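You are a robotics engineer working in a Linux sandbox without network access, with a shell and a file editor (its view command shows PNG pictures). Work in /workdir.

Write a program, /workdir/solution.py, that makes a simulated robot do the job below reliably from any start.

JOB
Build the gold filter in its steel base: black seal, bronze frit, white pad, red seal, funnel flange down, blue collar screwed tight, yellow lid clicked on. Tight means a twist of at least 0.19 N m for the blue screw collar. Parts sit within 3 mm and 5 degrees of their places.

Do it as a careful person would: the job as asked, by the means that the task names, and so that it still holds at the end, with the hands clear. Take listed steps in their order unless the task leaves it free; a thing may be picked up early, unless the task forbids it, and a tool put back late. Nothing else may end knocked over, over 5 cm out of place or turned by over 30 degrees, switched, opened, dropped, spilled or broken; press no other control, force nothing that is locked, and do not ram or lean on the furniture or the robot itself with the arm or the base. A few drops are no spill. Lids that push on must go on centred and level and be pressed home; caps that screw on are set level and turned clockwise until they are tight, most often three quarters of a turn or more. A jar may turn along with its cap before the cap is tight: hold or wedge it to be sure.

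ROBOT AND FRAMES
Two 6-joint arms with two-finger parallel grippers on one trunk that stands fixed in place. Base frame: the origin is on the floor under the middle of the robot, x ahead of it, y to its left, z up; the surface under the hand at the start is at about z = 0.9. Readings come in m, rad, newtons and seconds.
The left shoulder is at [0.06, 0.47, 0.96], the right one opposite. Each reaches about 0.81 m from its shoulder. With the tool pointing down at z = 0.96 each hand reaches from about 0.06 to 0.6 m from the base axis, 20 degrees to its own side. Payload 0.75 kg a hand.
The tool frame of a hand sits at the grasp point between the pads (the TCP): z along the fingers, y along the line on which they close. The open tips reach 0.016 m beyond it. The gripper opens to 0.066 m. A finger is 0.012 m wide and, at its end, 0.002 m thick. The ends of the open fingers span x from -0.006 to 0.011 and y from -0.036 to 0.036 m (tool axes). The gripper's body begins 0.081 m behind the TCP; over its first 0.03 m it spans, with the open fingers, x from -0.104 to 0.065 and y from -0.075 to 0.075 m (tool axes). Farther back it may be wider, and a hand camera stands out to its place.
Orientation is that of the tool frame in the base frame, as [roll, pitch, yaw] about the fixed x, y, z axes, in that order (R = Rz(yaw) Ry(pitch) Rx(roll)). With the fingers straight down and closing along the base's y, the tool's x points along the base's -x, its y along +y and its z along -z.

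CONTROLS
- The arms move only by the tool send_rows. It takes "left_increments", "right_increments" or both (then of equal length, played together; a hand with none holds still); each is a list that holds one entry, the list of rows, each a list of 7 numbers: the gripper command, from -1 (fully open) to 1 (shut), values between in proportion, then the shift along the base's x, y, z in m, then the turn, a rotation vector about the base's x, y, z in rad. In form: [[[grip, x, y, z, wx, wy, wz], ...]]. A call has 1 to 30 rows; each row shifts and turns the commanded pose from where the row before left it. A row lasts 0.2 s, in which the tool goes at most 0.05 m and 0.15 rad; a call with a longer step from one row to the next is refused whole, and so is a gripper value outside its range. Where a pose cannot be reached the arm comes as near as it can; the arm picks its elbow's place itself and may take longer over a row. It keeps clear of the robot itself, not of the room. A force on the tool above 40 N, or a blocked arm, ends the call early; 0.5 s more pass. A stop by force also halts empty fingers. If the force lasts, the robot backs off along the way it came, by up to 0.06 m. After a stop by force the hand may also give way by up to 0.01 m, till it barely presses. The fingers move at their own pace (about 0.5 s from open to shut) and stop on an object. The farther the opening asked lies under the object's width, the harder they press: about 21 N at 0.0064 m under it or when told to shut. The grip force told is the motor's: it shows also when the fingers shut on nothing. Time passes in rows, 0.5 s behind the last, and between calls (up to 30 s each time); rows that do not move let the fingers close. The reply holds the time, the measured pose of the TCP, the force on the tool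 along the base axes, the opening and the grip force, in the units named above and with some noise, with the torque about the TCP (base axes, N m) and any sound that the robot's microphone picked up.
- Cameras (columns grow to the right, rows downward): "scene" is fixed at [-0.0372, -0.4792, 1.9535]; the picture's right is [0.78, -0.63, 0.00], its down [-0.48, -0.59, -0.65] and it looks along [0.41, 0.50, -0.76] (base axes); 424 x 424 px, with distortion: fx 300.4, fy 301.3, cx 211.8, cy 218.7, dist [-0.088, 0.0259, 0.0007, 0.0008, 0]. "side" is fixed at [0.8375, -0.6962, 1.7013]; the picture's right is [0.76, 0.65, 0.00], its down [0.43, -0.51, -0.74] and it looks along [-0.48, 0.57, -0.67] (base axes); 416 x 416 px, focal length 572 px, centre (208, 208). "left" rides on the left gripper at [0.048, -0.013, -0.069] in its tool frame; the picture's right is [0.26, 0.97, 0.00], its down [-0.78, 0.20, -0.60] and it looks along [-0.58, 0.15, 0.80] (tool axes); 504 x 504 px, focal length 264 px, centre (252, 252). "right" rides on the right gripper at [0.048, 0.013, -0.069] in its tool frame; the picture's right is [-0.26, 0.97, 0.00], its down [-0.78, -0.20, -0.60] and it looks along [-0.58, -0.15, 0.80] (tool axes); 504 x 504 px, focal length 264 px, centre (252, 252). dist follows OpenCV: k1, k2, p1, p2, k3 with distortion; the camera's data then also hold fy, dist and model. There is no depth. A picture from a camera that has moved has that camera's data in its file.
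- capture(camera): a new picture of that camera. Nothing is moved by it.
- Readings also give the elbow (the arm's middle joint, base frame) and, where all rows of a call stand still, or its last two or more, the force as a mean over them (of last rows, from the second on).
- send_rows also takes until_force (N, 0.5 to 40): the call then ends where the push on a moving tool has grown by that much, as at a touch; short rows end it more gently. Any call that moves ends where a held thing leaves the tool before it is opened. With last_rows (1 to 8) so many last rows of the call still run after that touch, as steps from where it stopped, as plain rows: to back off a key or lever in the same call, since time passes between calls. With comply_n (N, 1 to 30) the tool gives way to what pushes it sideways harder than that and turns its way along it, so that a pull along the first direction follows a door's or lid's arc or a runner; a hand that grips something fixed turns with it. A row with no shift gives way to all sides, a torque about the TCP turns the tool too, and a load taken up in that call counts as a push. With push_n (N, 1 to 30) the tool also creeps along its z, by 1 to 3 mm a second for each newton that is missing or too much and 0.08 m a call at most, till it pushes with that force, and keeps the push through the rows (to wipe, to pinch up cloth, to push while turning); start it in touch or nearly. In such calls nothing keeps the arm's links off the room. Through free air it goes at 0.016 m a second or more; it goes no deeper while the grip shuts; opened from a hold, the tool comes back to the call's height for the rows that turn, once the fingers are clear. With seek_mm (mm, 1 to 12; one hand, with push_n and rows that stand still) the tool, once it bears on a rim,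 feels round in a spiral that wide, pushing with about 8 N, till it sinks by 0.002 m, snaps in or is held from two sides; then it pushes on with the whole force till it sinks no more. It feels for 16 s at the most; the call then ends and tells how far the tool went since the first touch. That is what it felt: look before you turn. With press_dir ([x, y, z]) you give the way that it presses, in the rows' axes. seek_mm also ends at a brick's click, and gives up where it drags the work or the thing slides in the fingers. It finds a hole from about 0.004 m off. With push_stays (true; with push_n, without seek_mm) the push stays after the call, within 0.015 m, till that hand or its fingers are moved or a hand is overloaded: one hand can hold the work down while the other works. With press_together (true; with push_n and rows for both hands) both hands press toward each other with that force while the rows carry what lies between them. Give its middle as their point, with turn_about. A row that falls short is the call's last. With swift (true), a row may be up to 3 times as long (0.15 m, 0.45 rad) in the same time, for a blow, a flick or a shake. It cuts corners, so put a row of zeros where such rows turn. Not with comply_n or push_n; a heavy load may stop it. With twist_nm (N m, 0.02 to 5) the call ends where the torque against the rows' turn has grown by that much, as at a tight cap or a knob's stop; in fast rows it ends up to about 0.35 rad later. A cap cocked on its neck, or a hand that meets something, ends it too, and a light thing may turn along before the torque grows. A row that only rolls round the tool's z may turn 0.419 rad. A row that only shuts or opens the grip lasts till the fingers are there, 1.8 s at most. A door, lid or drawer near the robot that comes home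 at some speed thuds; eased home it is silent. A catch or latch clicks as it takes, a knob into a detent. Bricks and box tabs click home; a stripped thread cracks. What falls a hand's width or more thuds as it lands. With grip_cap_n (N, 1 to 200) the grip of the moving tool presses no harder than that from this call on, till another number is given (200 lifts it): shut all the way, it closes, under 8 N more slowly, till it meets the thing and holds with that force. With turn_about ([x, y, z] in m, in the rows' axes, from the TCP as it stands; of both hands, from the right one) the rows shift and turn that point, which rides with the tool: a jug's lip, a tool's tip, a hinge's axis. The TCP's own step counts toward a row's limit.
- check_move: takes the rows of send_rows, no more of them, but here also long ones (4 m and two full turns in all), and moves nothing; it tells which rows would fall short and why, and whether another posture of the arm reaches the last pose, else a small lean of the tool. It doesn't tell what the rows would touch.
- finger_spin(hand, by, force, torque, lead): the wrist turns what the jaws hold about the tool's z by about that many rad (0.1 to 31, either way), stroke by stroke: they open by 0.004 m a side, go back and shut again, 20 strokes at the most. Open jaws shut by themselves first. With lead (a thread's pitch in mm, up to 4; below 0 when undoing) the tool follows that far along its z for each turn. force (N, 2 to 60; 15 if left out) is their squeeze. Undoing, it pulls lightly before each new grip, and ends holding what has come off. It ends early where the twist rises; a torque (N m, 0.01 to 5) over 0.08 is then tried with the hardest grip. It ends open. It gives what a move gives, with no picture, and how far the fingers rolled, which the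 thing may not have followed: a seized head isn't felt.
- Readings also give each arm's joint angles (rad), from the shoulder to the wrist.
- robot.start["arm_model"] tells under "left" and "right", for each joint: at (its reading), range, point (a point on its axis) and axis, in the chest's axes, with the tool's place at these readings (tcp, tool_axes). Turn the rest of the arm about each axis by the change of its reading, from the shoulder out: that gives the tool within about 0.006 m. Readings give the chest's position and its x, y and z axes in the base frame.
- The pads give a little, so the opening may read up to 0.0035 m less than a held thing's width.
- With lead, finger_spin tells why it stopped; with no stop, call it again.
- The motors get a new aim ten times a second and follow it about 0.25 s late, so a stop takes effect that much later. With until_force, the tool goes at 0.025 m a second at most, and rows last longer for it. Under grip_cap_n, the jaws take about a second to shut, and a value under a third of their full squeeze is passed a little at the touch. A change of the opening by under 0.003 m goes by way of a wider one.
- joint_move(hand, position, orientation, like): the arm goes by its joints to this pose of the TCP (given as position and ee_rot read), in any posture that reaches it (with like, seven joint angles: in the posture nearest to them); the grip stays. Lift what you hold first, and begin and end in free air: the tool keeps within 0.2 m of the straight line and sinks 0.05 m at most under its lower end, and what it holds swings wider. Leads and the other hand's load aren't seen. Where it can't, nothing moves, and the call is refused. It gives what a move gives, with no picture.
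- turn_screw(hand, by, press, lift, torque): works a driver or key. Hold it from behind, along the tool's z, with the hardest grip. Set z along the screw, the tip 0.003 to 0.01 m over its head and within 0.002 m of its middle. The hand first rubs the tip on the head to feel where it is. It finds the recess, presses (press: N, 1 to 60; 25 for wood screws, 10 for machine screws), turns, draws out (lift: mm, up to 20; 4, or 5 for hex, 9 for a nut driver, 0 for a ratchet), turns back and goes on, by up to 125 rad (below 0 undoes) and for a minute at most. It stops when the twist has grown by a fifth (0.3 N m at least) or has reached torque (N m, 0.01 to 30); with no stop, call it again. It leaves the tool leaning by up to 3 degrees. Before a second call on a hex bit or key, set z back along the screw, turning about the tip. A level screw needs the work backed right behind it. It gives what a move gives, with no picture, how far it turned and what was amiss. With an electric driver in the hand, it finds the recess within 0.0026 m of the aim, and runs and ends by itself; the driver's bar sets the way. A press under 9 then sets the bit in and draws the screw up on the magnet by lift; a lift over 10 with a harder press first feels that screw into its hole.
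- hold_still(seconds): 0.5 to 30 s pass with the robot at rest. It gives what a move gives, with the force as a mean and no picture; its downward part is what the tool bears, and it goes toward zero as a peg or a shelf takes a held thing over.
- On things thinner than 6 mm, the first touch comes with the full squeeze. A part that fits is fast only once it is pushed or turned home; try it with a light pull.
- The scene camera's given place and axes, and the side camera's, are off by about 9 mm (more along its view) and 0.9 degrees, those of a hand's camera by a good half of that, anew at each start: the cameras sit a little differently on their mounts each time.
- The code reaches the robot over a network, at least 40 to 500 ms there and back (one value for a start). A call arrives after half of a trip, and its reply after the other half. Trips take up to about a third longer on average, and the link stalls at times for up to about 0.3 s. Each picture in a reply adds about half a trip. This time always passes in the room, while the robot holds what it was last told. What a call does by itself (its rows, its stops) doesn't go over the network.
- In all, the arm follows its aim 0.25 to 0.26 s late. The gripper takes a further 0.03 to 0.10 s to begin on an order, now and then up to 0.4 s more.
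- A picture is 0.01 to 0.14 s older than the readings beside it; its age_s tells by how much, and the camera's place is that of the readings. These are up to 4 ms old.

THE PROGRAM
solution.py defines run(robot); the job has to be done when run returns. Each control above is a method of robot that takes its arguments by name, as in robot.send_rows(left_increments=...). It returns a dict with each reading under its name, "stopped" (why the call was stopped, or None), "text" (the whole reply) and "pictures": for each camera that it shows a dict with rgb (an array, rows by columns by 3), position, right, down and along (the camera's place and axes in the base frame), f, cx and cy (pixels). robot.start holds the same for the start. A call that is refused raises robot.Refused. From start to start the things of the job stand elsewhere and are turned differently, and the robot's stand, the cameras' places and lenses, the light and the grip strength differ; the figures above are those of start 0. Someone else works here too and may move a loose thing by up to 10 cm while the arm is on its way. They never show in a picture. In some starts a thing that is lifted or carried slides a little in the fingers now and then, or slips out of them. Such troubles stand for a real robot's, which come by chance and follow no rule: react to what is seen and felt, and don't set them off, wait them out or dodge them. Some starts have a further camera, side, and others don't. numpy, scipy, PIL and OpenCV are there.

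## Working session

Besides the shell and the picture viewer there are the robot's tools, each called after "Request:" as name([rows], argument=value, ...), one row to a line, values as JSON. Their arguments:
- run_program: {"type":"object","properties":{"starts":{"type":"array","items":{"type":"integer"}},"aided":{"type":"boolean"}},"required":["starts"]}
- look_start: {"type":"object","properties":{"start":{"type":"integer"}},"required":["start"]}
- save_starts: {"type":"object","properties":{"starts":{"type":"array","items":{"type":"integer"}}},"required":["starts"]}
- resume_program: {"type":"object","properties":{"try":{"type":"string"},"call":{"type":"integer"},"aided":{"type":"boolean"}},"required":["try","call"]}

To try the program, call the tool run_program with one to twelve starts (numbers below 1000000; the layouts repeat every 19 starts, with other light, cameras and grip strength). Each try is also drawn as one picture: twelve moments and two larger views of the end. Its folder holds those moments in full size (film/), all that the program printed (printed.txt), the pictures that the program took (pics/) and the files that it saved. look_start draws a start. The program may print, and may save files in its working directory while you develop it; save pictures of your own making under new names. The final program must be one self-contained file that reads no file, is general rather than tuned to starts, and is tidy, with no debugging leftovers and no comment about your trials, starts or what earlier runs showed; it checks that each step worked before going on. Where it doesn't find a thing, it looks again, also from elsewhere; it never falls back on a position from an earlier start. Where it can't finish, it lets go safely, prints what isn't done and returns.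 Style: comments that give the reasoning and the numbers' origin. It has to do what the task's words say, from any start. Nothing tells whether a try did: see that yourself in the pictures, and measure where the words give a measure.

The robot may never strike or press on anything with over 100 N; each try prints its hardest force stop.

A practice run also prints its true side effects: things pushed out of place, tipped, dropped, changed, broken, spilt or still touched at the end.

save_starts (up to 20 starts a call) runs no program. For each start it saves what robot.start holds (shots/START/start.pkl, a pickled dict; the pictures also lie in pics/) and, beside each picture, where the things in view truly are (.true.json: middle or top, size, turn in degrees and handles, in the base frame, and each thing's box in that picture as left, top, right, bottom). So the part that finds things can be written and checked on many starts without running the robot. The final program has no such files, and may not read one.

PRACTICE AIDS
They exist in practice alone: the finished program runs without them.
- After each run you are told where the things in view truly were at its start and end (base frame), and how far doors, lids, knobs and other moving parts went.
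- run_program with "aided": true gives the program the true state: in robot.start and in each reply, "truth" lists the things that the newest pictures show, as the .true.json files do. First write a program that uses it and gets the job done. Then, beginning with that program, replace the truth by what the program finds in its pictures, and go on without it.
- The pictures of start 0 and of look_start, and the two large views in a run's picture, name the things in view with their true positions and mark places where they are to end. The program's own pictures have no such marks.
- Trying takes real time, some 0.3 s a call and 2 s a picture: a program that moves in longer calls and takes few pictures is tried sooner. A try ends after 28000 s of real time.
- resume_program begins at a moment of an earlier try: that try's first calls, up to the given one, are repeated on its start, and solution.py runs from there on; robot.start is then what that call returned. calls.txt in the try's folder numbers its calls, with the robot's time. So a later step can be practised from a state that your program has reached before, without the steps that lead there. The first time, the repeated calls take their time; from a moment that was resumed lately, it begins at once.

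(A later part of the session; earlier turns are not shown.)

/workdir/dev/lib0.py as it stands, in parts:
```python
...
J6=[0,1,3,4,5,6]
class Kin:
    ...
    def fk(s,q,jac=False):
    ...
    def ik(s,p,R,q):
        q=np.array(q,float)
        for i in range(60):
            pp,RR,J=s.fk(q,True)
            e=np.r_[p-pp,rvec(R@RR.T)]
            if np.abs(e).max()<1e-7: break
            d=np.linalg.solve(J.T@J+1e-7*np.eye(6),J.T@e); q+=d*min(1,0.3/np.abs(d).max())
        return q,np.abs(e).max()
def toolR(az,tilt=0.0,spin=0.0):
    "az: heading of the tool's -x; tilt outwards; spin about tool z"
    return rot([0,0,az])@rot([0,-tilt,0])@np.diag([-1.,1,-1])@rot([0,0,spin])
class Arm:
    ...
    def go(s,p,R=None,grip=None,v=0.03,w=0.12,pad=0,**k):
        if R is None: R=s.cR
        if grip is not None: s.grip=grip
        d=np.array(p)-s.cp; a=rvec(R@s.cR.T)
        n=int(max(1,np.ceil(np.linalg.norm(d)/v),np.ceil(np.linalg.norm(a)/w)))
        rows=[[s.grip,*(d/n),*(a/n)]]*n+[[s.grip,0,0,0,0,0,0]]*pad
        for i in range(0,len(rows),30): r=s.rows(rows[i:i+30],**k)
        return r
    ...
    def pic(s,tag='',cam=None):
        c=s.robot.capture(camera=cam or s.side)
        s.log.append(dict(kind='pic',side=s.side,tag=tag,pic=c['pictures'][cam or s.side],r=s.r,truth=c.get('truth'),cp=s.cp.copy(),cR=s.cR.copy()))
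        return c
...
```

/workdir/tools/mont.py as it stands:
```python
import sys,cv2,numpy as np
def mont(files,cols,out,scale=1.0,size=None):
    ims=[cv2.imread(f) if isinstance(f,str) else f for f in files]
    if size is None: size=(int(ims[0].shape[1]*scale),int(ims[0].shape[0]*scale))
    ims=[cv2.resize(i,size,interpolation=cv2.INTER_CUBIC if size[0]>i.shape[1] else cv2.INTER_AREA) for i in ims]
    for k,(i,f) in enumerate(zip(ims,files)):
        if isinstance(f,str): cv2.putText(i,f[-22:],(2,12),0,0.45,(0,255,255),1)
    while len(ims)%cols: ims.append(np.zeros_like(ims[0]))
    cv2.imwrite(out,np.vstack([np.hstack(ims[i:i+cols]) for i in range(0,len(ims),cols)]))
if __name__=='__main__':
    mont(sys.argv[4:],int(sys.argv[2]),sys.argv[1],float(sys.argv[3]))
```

View /workdir/view/a.png

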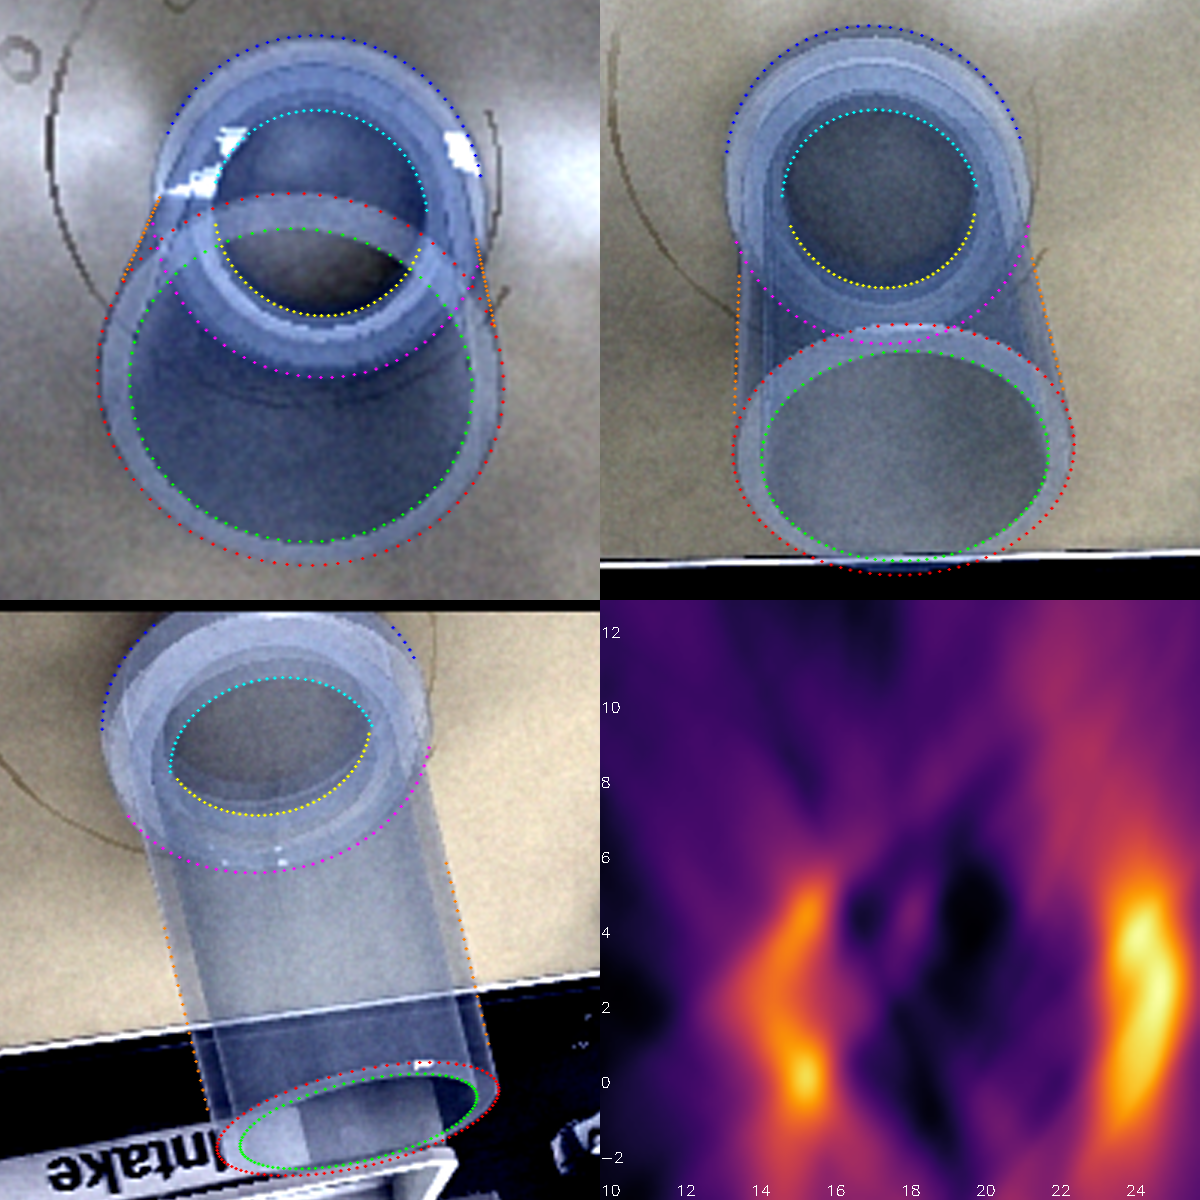

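```bash
cd /workdir; cat > solution.py <<'E'
import sys; sys.path.insert(0,'/workdir/dev')
from lib0 import *
def run(robot):
    log=[dict(kind='start',start=robot.start)]
    A={s:Arm(robot,s,log) for s in ('left','right')}
    for s,y in (('right',-0.2),('left',0.13)):
        a=A[s]
        a.go([0.32,y,1.12],toolR(0,0.0)); a.pic('A')
        a.go([0.34,y,1.11],toolR(0,0.35)); a.pic('B')
    pickle.dump(log,open('log.pkl','wb'))
E
```

```text
(no output)
```

Request:
run_program(starts=[19,20,21,22,23,24,25,26,27,28], aided=true)

```text
start 19: the program ran to its end; ended at 5 s after 8 calls; force stops 0; side effects: none; picture: runs/008_start19/film.png
truly, at the start (base frame, m): steel filter base middle [0.48, -0.163, 0.93], turned -7.0 degrees; black seal middle [0.383, 0.021, 0.916], turned -67.0 degrees; bronze frit middle [0.449, 0.05, 0.917], turned -67.0 degrees; white filter pad middle [0.354, 0.087, 0.916], turned -67.0 degrees; red seal middle [0.421, 0.116, 0.916], turned -67.0 degrees; clear filter funnel middle [0.442, -0.316, 0.93], turned 70.0 degrees; blue screw collar middle [0.274, -0.292, 0.91], turned 30.0 degrees; yellow funnel lid middle [0.334, -0.125, 0.906], turned 96.0 degrees; disc rest middle [0.402, 0.069, 0.907], turned -67.0 degrees; hood light switch middle [0.459, 0.25, 1.3], turned to 14.0 degrees (shut -14.0, open 14.0); memory module middle [0.612, -0.345, 0.905], turned -85.0 degrees; waste bottle cap middle [0.665, 0.015, 1.064], turned -90.0 degrees; intake tray middle [0.645, -0.35, 0.916], turned -86.0 degrees; memory module middle [0.646, -0.352, 0.905], turned -87.0 degrees; waste bottle middle [0.665, 0.015, 0.986], turned -90.0 degrees; laptop memory module middle [0.678, -0.305, 0.905], turned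 -86.0 degrees
truly, at the end (base frame, m): steel filter base middle [0.48, -0.163, 0.93], turned -7.0 degrees; black seal middle [0.383, 0.021, 0.916], turned -67.0 degrees; bronze frit middle [0.449, 0.05, 0.917], turned -67.0 degrees; white filter pad middle [0.354, 0.087, 0.916], turned -67.0 degrees; red seal middle [0.421, 0.116, 0.916], turned -67.0 degrees; clear filter funnel middle [0.442, -0.316, 0.93], turned 70.0 degrees; blue screw collar middle [0.274, -0.292, 0.91], turned 30.0 degrees; yellow funnel lid middle [0.334, -0.125, 0.906], turned 96.0 degrees; disc rest middle [0.402, 0.069, 0.907], turned -67.0 degrees; hood light switch middle [0.459, 0.25, 1.3], turned to 14.0 degrees (shut -14.0, open 14.0); waste bottle cap middle [0.665, 0.015, 1.064], turned -90.0 degrees; waste bottle middle [0.665, 0.015, 0.986], turned -90.0 degrees; wash bottle middle [0.676, 0.125, 1.005], turned -30.0 degrees; memory module middle [0.612, -0.345, 0.905], turned -85.0 degrees; short stir bar middle [0.674, -0.135, 0.908], turned -82.0 degrees; intake tray middle [0.645, -0.35, 0.916], turned -86.0 degrees
truly, parts that move: hood light switch turns from -14 (shut) to 14 (open) degrees: 14 at the start, 14 to 14 on the way, 14 at the end

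start 20: the program ran to its end; ended at 6 s after 8 calls; force stops 0; side effects: none; picture: runs/008_start20/film.png
truly, at the start (base frame, m): steel filter base middle [0.325, 0.036, 0.93], turned -91.0 degrees; black seal middle [0.284, 0.18, 0.916], turned -111.0 degrees; bronze frit middle [0.352, 0.154, 0.917], turned -111.0 degrees; white filter pad middle [0.31, 0.247, 0.916], turned -111.0 degrees; red seal middle [0.378, 0.222, 0.916], turned -111.0 degrees; clear filter funnel middle [0.357, -0.274, 0.93], turned -127.0 degrees; blue screw collar middle [0.466, -0.169, 0.91], turned -150.0 degrees; yellow funnel lid middle [0.3, -0.06, 0.906], turned -180.0 degrees; disc rest middle [0.331, 0.201, 0.907], turned -111.0 degrees; waste bottle cap middle [0.665, 0.115, 1.064], turned -90.0 degrees; waste bottle middle [0.665, 0.115, 0.986], turned -90.0 degrees; memory module middle [0.612, -0.245, 0.905], turned -85.0 degrees; wash bottle middle [0.676, 0.224, 1.005], turned -30.0 degrees
truly, at the end (base frame, m): steel filter base middle [0.325, 0.036, 0.93], turned -91.0 degrees; bronze frit middle [0.352, 0.154, 0.917], turned -111.0 degrees; white filter pad middle [0.31, 0.247, 0.916], turned -111.0 degrees; red seal middle [0.378, 0.222, 0.916], turned -111.0 degrees; clear filter funnel middle [0.357, -0.274, 0.93], turned -127.0 degrees; blue screw collar middle [0.466, -0.169, 0.91], turned -150.0 degrees; yellow funnel lid middle [0.3, -0.06, 0.906], turned -180.0 degrees; disc rest middle [0.331, 0.201, 0.907], turned -111.0 degrees; waste bottle cap middle [0.665, 0.115, 1.064], turned -90.0 degrees; memory module middle [0.612, -0.245, 0.905], turned -85.0 degrees; waste bottle middle [0.665, 0.115, 0.986], turned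 -90.0 degrees; intake tray middle [0.645, -0.25, 0.916], turned -86.0 degrees; memory module middle [0.646, -0.252, 0.905], turned -87.0 degrees; wash bottle middle [0.676, 0.224, 1.005], turned -30.0 degrees; laptop memory module middle [0.678, -0.205, 0.905], turned -86.0 degrees; laptop memory module middle [0.683, -0.285, 0.905], turned -84.0 degrees

start 21: the program ran to its end; ended at 7 s after 8 calls; force stops 0; side effects: none; picture: runs/008_start21/film.png
truly, at the start (base frame, m): steel filter base middle [0.381, -0.097, 0.93], turned -24.0 degrees; black seal middle [0.385, 0.032, 0.916], turned -61.0 degrees; bronze frit middle [0.449, 0.066, 0.917], turned -61.0 degrees; white filter pad middle [0.351, 0.095, 0.916], turned -61.0 degrees; red seal middle [0.414, 0.129, 0.916], turned -61.0 degrees; clear filter funnel middle [0.323, -0.241, 0.93], turned 52.0 degrees; blue screw collar middle [0.31, -0.329, 0.91], turned 149.0 degrees; yellow funnel lid middle [0.471, -0.231, 0.906], turned 138.0 degrees; disc rest middle [0.4, 0.08, 0.907], turned -61.0 degrees; waste bottle cap middle [0.665, 0.015, 1.064], turned -90.0 degrees; waste bottle middle [0.665, 0.015, 0.986], turned -90.0 degrees; memory module middle [0.612, -0.345, 0.905], turned -85.0 degrees; wash bottle middle [0.676, 0.125, 1.005], turned -30.0 degrees; intake tray middle [0.645, -0.35, 0.916], turned -86.0 degrees; memory module middle [0.646, -0.352, 0.905], turned -87.0 degrees
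truly, at the end (base frame, m): steel filter base middle [0.381, -0.097, 0.93], turned -24.0 degrees; black seal middle [0.385, 0.032, 0.916], turned -61.0 degrees; bronze frit middle [0.449, 0.066, 0.917], turned -61.0 degrees; white filter pad middle [0.351, 0.095, 0.916], turned -61.0 degrees; red seal middle [0.414, 0.129, 0.916], turned -61.0 degrees; clear filter funnel middle [0.323, -0.241, 0.93], turned 52.0 degrees; blue screw collar middle [0.31, -0.329, 0.91], turned 149.0 degrees; yellow funnel lid middle [0.471, -0.231, 0.906], turned 138.0 degrees; disc rest middle [0.4, 0.08, 0.907], turned -61.0 degrees; waste bottle cap middle [0.665, 0.015, 1.064], turned -90.0 degrees; memory module middle [0.612, -0.345, 0.905], turned -85.0 degrees; waste bottle middle [0.665, 0.015, 0.986], turned -90.0 degrees; wash bottle middle [0.676, 0.125, 1.005], turned -30.0 degrees; intake tray middle [0.645, -0.35, 0.916], turned -86.0 degrees; short stir bar middle [0.674, -0.135, 0.908], turned -82.0 degrees; memory module middle [0.646, -0.352, 0.905], turned -87.0 degrees

start 22: the program ran to its end; ended at 8 s after 8 calls; force stops 0; side effects: none; picture: runs/008_start22/film.png
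truly, at the start (base frame, m): steel filter base middle [0.363, -0.023, 0.93], turned -86.0 degrees; black seal middle [0.363, 0.081, 0.916], turned -80.0 degrees; bronze frit middle [0.434, 0.093, 0.917], turned -80.0 degrees; white filter pad middle [0.351, 0.152, 0.916], turned -80.0 degrees; red seal middle [0.422, 0.164, 0.916], turned -80.0 degrees; clear filter funnel middle [0.482, -0.066, 0.93], turned 169.0 degrees; blue screw collar middle [0.382, -0.23, 0.91], turned -92.0 degrees; yellow funnel lid middle [0.461, -0.144, 0.906], turned -65.0 degrees; disc rest middle [0.392, 0.122, 0.907], turned -80.0 degrees; hood light switch middle [0.509, 0.3, 1.3], turned to 14.0 degrees (shut -14.0, open 14.0); memory module middle [0.662, -0.295, 0.905], turned -85.0 degrees; waste bottle cap middle [0.715, 0.065, 1.064], turned -90.0 degrees
truly, at the end (base frame, m): steel filter base middle [0.363, -0.023, 0.93], turned -86.0 degrees; black seal middle [0.363, 0.081, 0.916], turned -80.0 degrees; bronze frit middle [0.434, 0.093, 0.917], turned -80.0 degrees; white filter pad middle [0.351, 0.152, 0.916], turned -80.0 degrees; red seal middle [0.422, 0.164, 0.916], turned -80.0 degrees; clear filter funnel middle [0.482, -0.066, 0.93], turned 169.0 degrees; blue screw collar middle [0.382, -0.23, 0.91], turned -92.0 degrees; yellow funnel lid middle [0.461, -0.144, 0.906], turned -65.0 degrees; disc rest middle [0.392, 0.122, 0.907], turned -80.0 degrees; hood light switch middle [0.509, 0.3, 1.3], turned to 14.0 degrees (shut -14.0, open 14.0); waste bottle cap middle [0.715, 0.065, 1.064], turned -90.0 degrees; memory module middle [0.662, -0.295, 0.905], turned -85.0 degrees; waste bottle middle [0.715, 0.065, 0.986], turned -90.0 degrees; intake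 tray middle [0.695, -0.3, 0.916], turned -86.0 degrees; wash bottle middle [0.726, 0.174, 1.005], turned -30.0 degrees; memory module middle [0.696, -0.302, 0.905], turned -87.0 degrees
truly, parts that move: hood light switch turns from -14 (shut) to 14 (open) degrees: 14 at the start, 14 to 14 on the way, 14 at the end

start 23: the program ran to its end; ended at 8 s after 8 calls; force stops 0; side effects: none; picture: runs/008_start23/film.png
truly, at the start (base frame, m): steel filter base middle [0.501, -0.079, 0.93], turned -48.0 degrees; black seal middle [0.399, 0.181, 0.916], turned -108.0 degrees; bronze frit middle [0.467, 0.158, 0.917], turned -108.0 degrees; white filter pad middle [0.421, 0.249, 0.916], turned -108.0 degrees; red seal middle [0.489, 0.227, 0.916], turned -108.0 degrees; clear filter funnel middle [0.557, -0.222, 0.93], turned 102.0 degrees; blue screw collar middle [0.429, -0.222, 0.91], turned -125.0 degrees; yellow funnel lid middle [0.397, 0.055, 0.906], turned -82.0 degrees; steel thumb nut middle [0.43, -0.748, 0.982], turned -90.0 degrees; clear head cover middle [0.43, -0.8, 0.97], turned -90.0 degrees; worn brown roller middle [0.409, -0.8, 0.947], turned -90.0 degrees; black rotor plate middle [0.43, -0.8, 0.968], turned -90.0 degrees; white roller middle [0.441, -0.782, 0.947], turned -90.0 degrees; spare roller head middle [0.43, -0.8, 0.942], turned -90.0 degrees; disc rest middle [0.444, 0.204, 0.907], turned -108.0 degrees; green spares dish middle [0.395, -0.925, 0.904], turned -90.0 degrees
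truly, at the end (base frame, m): steel filter base middle [0.501, -0.079, 0.93], turned -48.0 degrees; black seal middle [0.399, 0.181, 0.916], turned -108.0 degrees; bronze frit middle [0.467, 0.158, 0.917], turned -108.0 degrees; white filter pad middle [0.421, 0.249, 0.916], turned -108.0 degrees; red seal middle [0.489, 0.227, 0.916], turned -108.0 degrees; clear filter funnel middle [0.557, -0.222, 0.93], turned 102.0 degrees; blue screw collar middle [0.429, -0.222, 0.91], turned -125.0 degrees; yellow funnel lid middle [0.397, 0.055, 0.906], turned -82.0 degrees; disc rest middle [0.444, 0.204, 0.907], turned -108.0 degrees; waste bottle cap middle [0.765, 0.115, 1.064], turned -90.0 degrees; memory module middle [0.712, -0.245, 0.905], turned -85.0 degrees; waste bottle middle [0.765, 0.115, 0.986], turned -90.0 degrees

start 24: the program ran to its end; ended at 6 s after 8 calls; force stops 0; side effects: none; picture: runs/008_start24/film.png
truly, at the start (base frame, m): steel filter base middle [0.315, -0.187, 0.93], turned -16.0 degrees; black seal middle [0.364, -0.017, 0.916], turned -92.0 degrees; bronze frit middle [0.436, -0.02, 0.917], turned -92.0 degrees; white filter pad middle [0.367, 0.055, 0.916], turned -92.0 degrees; red seal middle [0.438, 0.052, 0.916], turned -92.0 degrees; clear filter funnel middle [0.339, -0.356, 0.93], turned 140.0 degrees; blue screw collar middle [0.466, -0.164, 0.91], turned -68.0 degrees; yellow funnel lid middle [0.471, -0.274, 0.906], turned -20.0 degrees; disc rest middle [0.401, 0.017, 0.907], turned -92.0 degrees; waste bottle cap middle [0.665, -0.035, 1.064], turned -90.0 degrees; waste bottle middle [0.665, -0.035, 0.986], turned -90.0 degrees; wash bottle middle [0.676, 0.074, 1.005], turned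 -30.0 degrees; memory module middle [0.612, -0.395, 0.905], turned -85.0 degrees
truly, at the end (base frame, m): steel filter base middle [0.315, -0.187, 0.93], turned -16.0 degrees; black seal middle [0.364, -0.017, 0.916], turned -92.0 degrees; bronze frit middle [0.436, -0.02, 0.917], turned -92.0 degrees; white filter pad middle [0.367, 0.055, 0.916], turned -92.0 degrees; red seal middle [0.438, 0.052, 0.916], turned -92.0 degrees; clear filter funnel middle [0.339, -0.356, 0.93], turned 140.0 degrees; blue screw collar middle [0.466, -0.164, 0.91], turned -68.0 degrees; yellow funnel lid middle [0.471, -0.274, 0.906], turned -20.0 degrees; disc rest middle [0.401, 0.017, 0.907], turned -92.0 degrees; waste bottle cap middle [0.665, -0.035, 1.064], turned -90.0 degrees; wash bottle middle [0.676, 0.074, 1.005], turned -30.0 degrees; waste bottle middle [0.665, -0.035, 0.986], turned -90.0 degrees; short stir bar middle [0.674, -0.185, 0.908], turned -82.0 degrees; memory module middle [0.612, -0.395, 0.905], turned -85.0 degrees; glass dish middle [0.685, -0.185, 0.907], turned -90.0 degrees; long stir bar middle [0.696, -0.185, 0.908], turned -102.0 degrees

start 25: the program ran to its end; ended at 5 s after 8 calls; force stops 0; side effects: none; picture: runs/008_start25/film.png
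truly, at the start (base frame, m): steel filter base middle [0.424, 0.023, 0.93], turned -84.0 degrees; black seal middle [0.482, 0.146, 0.916], turned -71.0 degrees; bronze frit middle [0.55, 0.17, 0.917], turned -71.0 degrees; white filter pad middle [0.458, 0.214, 0.916], turned -71.0 degrees; red seal middle [0.526, 0.238, 0.916], turned -71.0 degrees; clear filter funnel middle [0.442, -0.142, 0.93], turned 82.0 degrees; blue screw collar middle [0.54, -0.14, 0.91], turned -132.0 degrees; yellow funnel lid middle [0.393, -0.267, 0.906], turned 52.0 degrees; disc rest middle [0.504, 0.192, 0.907], turned -71.0 degrees
truly, at the end (base frame, m): steel filter base middle [0.424, 0.023, 0.93], turned -84.0 degrees; black seal middle [0.482, 0.146, 0.916], turned -71.0 degrees; bronze frit middle [0.55, 0.17, 0.917], turned -71.0 degrees; white filter pad middle [0.458, 0.214, 0.916], turned -71.0 degrees; red seal middle [0.526, 0.238, 0.916], turned -71.0 degrees; clear filter funnel middle [0.442, -0.142, 0.93], turned 82.0 degrees; blue screw collar middle [0.54, -0.14, 0.91], turned -132.0 degrees; yellow funnel lid middle [0.393, -0.267, 0.906], turned 52.0 degrees; disc rest middle [0.504, 0.192, 0.907], turned -71.0 degrees; memory module middle [0.712, -0.245, 0.905], turned -85.0 degrees; waste bottle cap middle [0.765, 0.115, 1.064], turned -90.0 degrees; intake tray middle [0.745, -0.25, 0.916], turned -86.0 degrees

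start 26: the program ran to its end; ended at 8 s after 8 calls; force stops 0; side effects: none; picture: runs/008_start26/film.png
truly, at the start (base frame, m): steel filter base middle [0.437, -0.065, 0.93], turned 113.0 degrees; black seal middle [0.388, 0.127, 0.916], turned -88.0 degrees; bronze frit middle [0.46, 0.129, 0.917], turned -88.0 degrees; white filter pad middle [0.386, 0.198, 0.916], turned -88.0 degrees; red seal middle [0.458, 0.201, 0.916], turned -88.0 degrees; clear filter funnel middle [0.546, 0.146, 0.93], turned -91.0 degrees; blue screw collar middle [0.517, -0.246, 0.91], turned 58.0 degrees; yellow funnel lid middle [0.528, 0.055, 0.906], turned 75.0 degrees; disc rest middle [0.423, 0.164, 0.907], turned -88.0 degrees; hood light switch middle [0.559, 0.35, 1.3], turned to 14.0 degrees (shut -14.0, open 14.0)
truly, at the end (base frame, m): steel filter base middle [0.437, -0.065, 0.93], turned 113.0 degrees; black seal middle [0.388, 0.127, 0.916], turned -88.0 degrees; bronze frit middle [0.46, 0.129, 0.917], turned -88.0 degrees; white filter pad middle [0.386, 0.198, 0.916], turned -88.0 degrees; red seal middle [0.458, 0.201, 0.916], turned -88.0 degrees; clear filter funnel middle [0.546, 0.146, 0.93], turned -91.0 degrees; blue screw collar middle [0.517, -0.246, 0.91], turned 58.0 degrees; yellow funnel lid middle [0.528, 0.055, 0.906], turned 75.0 degrees; disc rest middle [0.423, 0.164, 0.907], turned -88.0 degrees; hood light switch middle [0.559, 0.35, 1.3], turned to 14.0 degrees (shut -14.0, open 14.0); memory module middle [0.712, -0.245, 0.905], turned -85.0 degrees; waste bottle cap middle [0.765, 0.115, 1.064], turned -90.0 degrees; waste bottle middle [0.765, 0.115, 0.986], turned -90.0 degrees
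truly, parts that move: hood light switch turns from -14 (shut) to 14 (open) degrees: 14 at the start, 14 to 14 on the way, 14 at the end

start 27: the program ran to its end; ended at 6 s after 8 calls; force stops 0; side effects: none; picture: runs/008_start27/film.png
truly, at the start (base frame, m): steel filter base middle [0.359, -0.03, 0.93], turned 107.0 degrees; black seal middle [0.346, 0.1, 0.916], turned -84.0 degrees; bronze frit middle [0.418, 0.108, 0.917], turned -84.0 degrees; white filter pad middle [0.339, 0.172, 0.916], turned -84.0 degrees; red seal middle [0.41, 0.179, 0.916], turned -84.0 degrees; clear filter funnel middle [0.323, -0.151, 0.93], turned -70.0 degrees; blue screw collar middle [0.497, -0.01, 0.91], turned -102.0 degrees; yellow funnel lid middle [0.36, -0.275, 0.906], turned -141.0 degrees; disc rest middle [0.378, 0.14, 0.907], turned -84.0 degrees; waste bottle cap middle [0.715, 0.065, 1.064], turned -90.0 degrees
truly, at the end (base frame, m): steel filter base middle [0.359, -0.03, 0.93], turned 107.0 degrees; black seal middle [0.346, 0.1, 0.916], turned -84.0 degrees; bronze frit middle [0.418, 0.108, 0.917], turned -84.0 degrees; white filter pad middle [0.339, 0.172, 0.916], turned -84.0 degrees; red seal middle [0.41, 0.179, 0.916], turned -84.0 degrees; clear filter funnel middle [0.323, -0.151, 0.93], turned -70.0 degrees; blue screw collar middle [0.497, -0.01, 0.91], turned -102.0 degrees; yellow funnel lid middle [0.36, -0.275, 0.906], turned -141.0 degrees; disc rest middle [0.378, 0.14, 0.907], turned -84.0 degrees; waste bottle cap middle [0.715, 0.065, 1.064], turned -90.0 degrees; memory module middle [0.662, -0.295, 0.905], turned -85.0 degrees; waste bottle middle [0.715, 0.065, 0.986], turned -90.0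 degrees; wash bottle middle [0.726, 0.174, 1.005], turned -30.0 degrees; intake tray middle [0.695, -0.3, 0.916], turned -86.0 degrees; memory module middle [0.696, -0.302, 0.905], turned -87.0 degrees; laptop memory module middle [0.728, -0.255, 0.905], turned -86.0 degrees

start 28: the program ran to its end; ended at 7 s after 8 calls; force stops 0; side effects: none; picture: runs/008_start28/film.png
truly, at the start (base frame, m): steel filter base middle [0.477, 0.005, 0.93], turned 67.0 degrees; black seal middle [0.339, 0.201, 0.916], turned -117.0 degrees; bronze frit middle [0.404, 0.169, 0.917], turned -117.0 degrees; white filter pad middle [0.372, 0.266, 0.916], turned -117.0 degrees; red seal middle [0.436, 0.233, 0.916], turned -117.0 degrees; clear filter funnel middle [0.347, 0.076, 0.93], turned -80.0 degrees; blue screw collar middle [0.505, -0.125, 0.91], turned 103.0 degrees; yellow funnel lid middle [0.373, -0.154, 0.906], turned -64.0 degrees; disc rest middle [0.388, 0.217, 0.907], turned -117.0 degrees; hood light switch middle [0.509, 0.35, 1.3], turned to 14.0 degrees (shut -14.0, open 14.0); waste bottle cap middle [0.715, 0.115, 1.064], turned -90.0 degrees; waste bottle middle [0.715, 0.115, 0.986], turned -90.0 degrees
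truly, at the end (base frame, m): steel filter base middle [0.477, 0.005, 0.93], turned 67.0 degrees; black seal middle [0.339, 0.201, 0.916], turned -117.0 degrees; bronze frit middle [0.404, 0.169, 0.917], turned -117.0 degrees; white filter pad middle [0.372, 0.266, 0.916], turned -117.0 degrees; red seal middle [0.436, 0.233, 0.916], turned -117.0 degrees; clear filter funnel middle [0.347, 0.076, 0.93], turned -80.0 degrees; blue screw collar middle [0.505, -0.125, 0.91], turned 103.0 degrees; yellow funnel lid middle [0.373, -0.154, 0.906], turned -64.0 degrees; disc rest middle [0.388, 0.217, 0.907], turned -117.0 degrees; hood light switch middle [0.509, 0.35, 1.3], turned to 14.0 degrees (shut -14.0, open 14.0); waste bottle cap middle [0.715, 0.115, 1.064], turned -90.0 degrees; memory module middle [0.662, -0.245, 0.905], turned -85.0 degrees; waste bottle middle [0.715, 0.115, 0.986], turned -90.0 degrees; intake tray middle [0.695, -0.25, 0.916], turned -86.0 degrees; memory module middle [0.696, -0.252, 0.905], turned -87.0 degrees; wash bottle middle [0.726, 0.225, 1.005], turned -30.0 degrees
truly, parts that move: hood light switch turns from -14 (shut) to 14 (open) degrees: 14 at the start, 14 to 14 on the way, 14 at the end
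```

```bash
cd /workdir; python - <<'E'
import pickle,sys,cv2,numpy as np
sys.path[:0]=['dev','tools']
from mont import mont
ims=[]
for s in (23,26,27):
    log=pickle.load(open(f'runs/008_start{s}/log.pkl','rb'))
    ims+=[e['pic']['rgb'][:,:,::-1].copy() for e in log if e['kind']=='pic']
mont(ims,4,'view/a.png',0.75)
E
```

```text
(no output)
```

View /workdir/view/a.png

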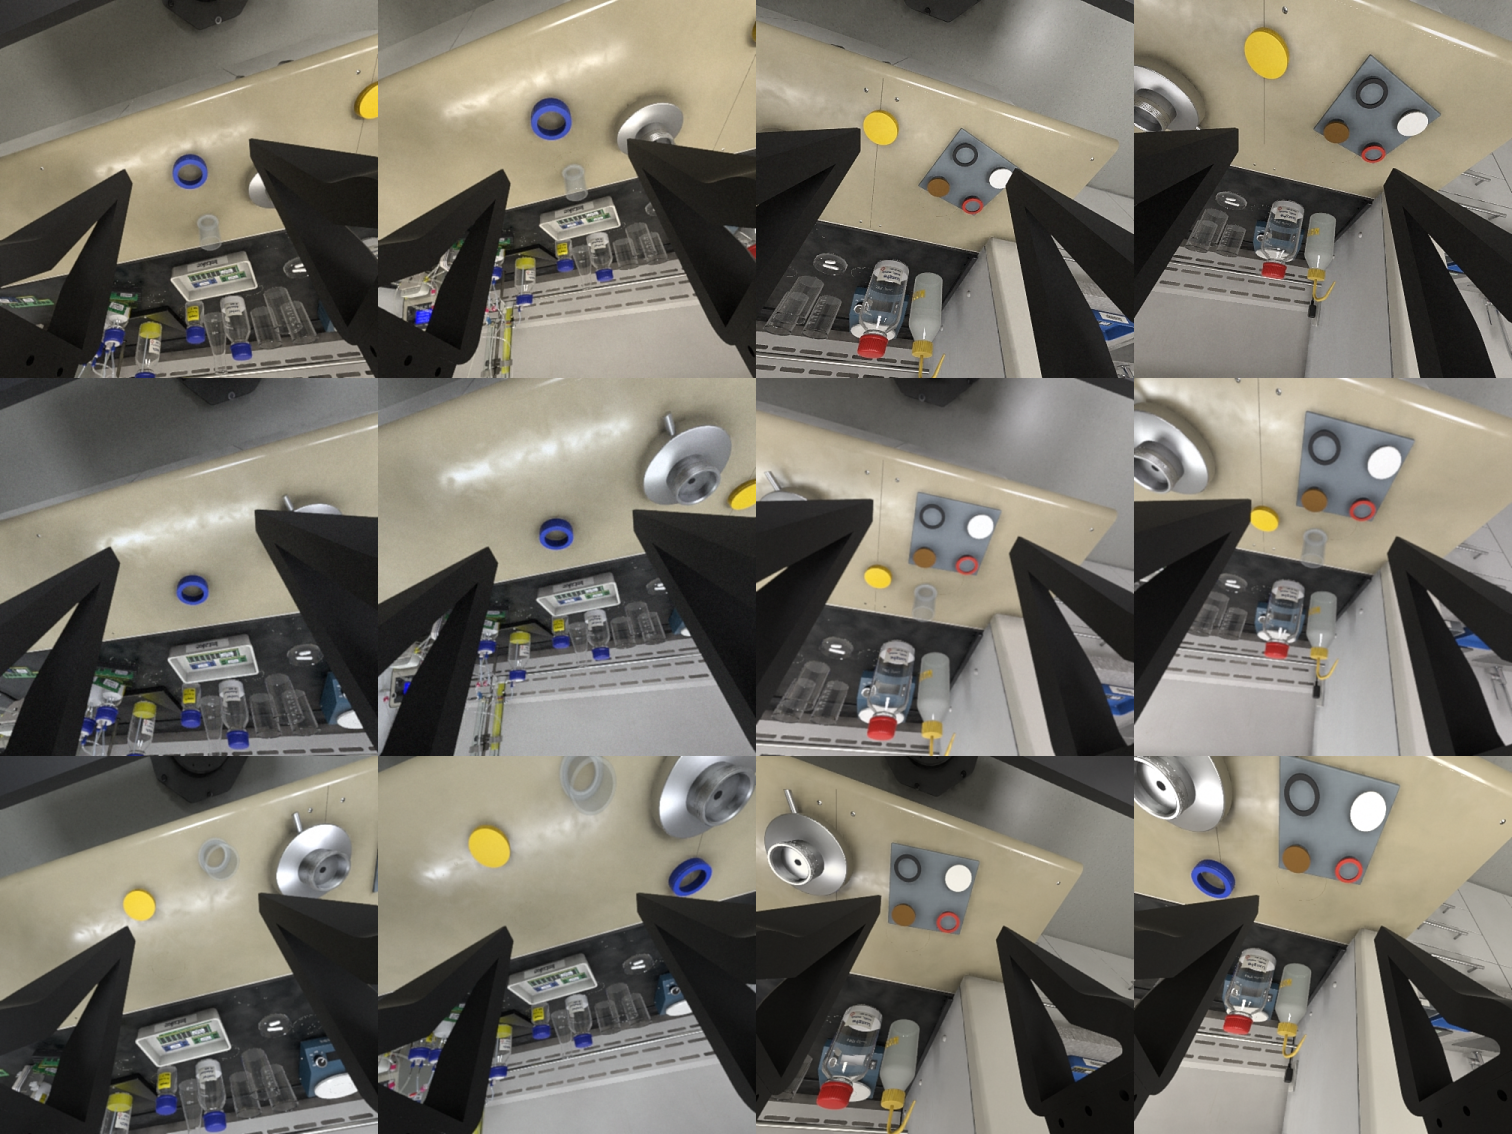

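```bash
cd /workdir; cat > /tmp/sag.py <<'E'
import sys,glob; sys.path[:0]=['/workdir/dev']
from lib0 import *
st=pickle.load(open('shots/0/start.pkl','rb')); K={s:Kin(st,s) for s in('left','right')}
D=[]
for f in sorted(glob.glob('runs/00[3458]*/log.pkl')):
    log=pickle.load(open(f,'rb')); prev={}
    for e in log:
        if e['kind']!='move': continue
        s=e['side']; k=K[s]; q=np.array(e['r'][s+'_joint angles'])[J6]
        qc,err=k.ik(e['cp'],e['cR'],q)
        if err>1e-5 or abs(qc-q).max()>0.08: prev[s]=q; continue
        if s in prev:
            dq=q-prev[s]
            p,R,J=k.fk(q,True)
            # gravity levers: tcp, wrist, elbow
            w=p-R[:,2]*0.2; el=np.array(e['r'][s+'_elbow']); 
            D.append((q,qc-q,dq,J[2],np.hypot(*(el-k.shoulder)[:2]),np.hypot(*(w-k.shoulder)[:2]),f,e['r']['clock']))
        prev[s]=q
q,lag,dq,Jz,el,w=[np.array([d[i] for d in D]) for i in range(6)]
print(len(q))
for j in range(6):
    m=abs(dq[:,j])>0.03
    A=np.c_[np.sign(dq[m,j]),Jz[m,j],np.ones(m.sum())]
    c=np.linalg.lstsq(A,lag[m,j],rcond=None)[0]; print(j,m.sum(),c*1000,np.std(lag[m,j]-A@c)*1000, 'Jz',Jz[m,j].min(),Jz[m,j].max())
    if j in(1,2):
        A=np.c_[np.sign(dq[m,j]),np.sign(dq[m,j])*Jz[m,j],Jz[m,j],w[m],np.ones(m.sum())]
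        c=np.linalg.lstsq(A,lag[m,j],rcond=None)[0]; print('   ',c*1000,np.std(lag[m,j]-A@c)*1000)
print(K['right'].axis,K['right'].point,K['right'].at,K['right'].range,K['left'].range)
E
python /tmp/sag.py
```

```text
537
0 43 [-2.0487  0.      7.3625] 5.26143102782475 Jz -0.0 -0.0
1 67 [11.5525 26.1564  9.4789] 6.411346266413463 Jz -0.6034029605992459 -0.2196547357675536
    [  7.8012  -9.4742  12.8306 -19.5456  11.2318] 6.321862274924368
2 70 [10.833  63.5351 15.0146] 8.58048738980234 Jz -0.4106280930414619 -0.22158231996227362
    [ 14.7538  19.7805  57.5065 -49.2148  33.5803] 7.939391819904531
3 39 [ -7.6094 -70.5084 -22.2215] 9.811098579396683 Jz -0.05653333775179562 0.029133214049772385
4 70 [  4.0634 -42.433   -6.6122] 8.274164309358348 Jz -0.13607515258287678 0.06895657645865158
5 42 [     -4.4122 -573818.9446      10.3787] 11.52332551231407 Jz -3.7734098366062896e-05 1.3117364145671072e-05
[[ 0.      0.      1.    ]
 [-0.76    0.6499  0.    ]
 [-0.76    0.6499  0.    ]
 [ 0.6345  0.742   0.2163]
 [-0.7603  0.6496  0.0018]
 [-0.0118 -0.011  -0.9999]] [[ 0.06   -0.47    0.912 ]
 [ 0.06   -0.47    0.96  ]
 [ 0.1066 -0.4155  1.2573]
 [ 0.2335 -0.2671  1.3006]
 [ 0.297  -0.1929  1.3222]
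 [ 0.2958 -0.194   1.2175]] [0.8634 0.0408 1.312  0.0019 1.8048 0.8592] [[-3.0543  3.0543]
 [-1.8151  1.2217]
 [ 0.0349  3.1067]
 [-3.0543  3.0543]
 [-1.8326  2.1991]
 [-3.0543  3.0543]] [[-3.0543  3.0543]
 [-1.8151  1.2217]
 [ 0.0349  3.1067]
 [-3.0543  3.0543]
 [-1.8326  2.1991]
 [-3.0543  3.0543]]
```

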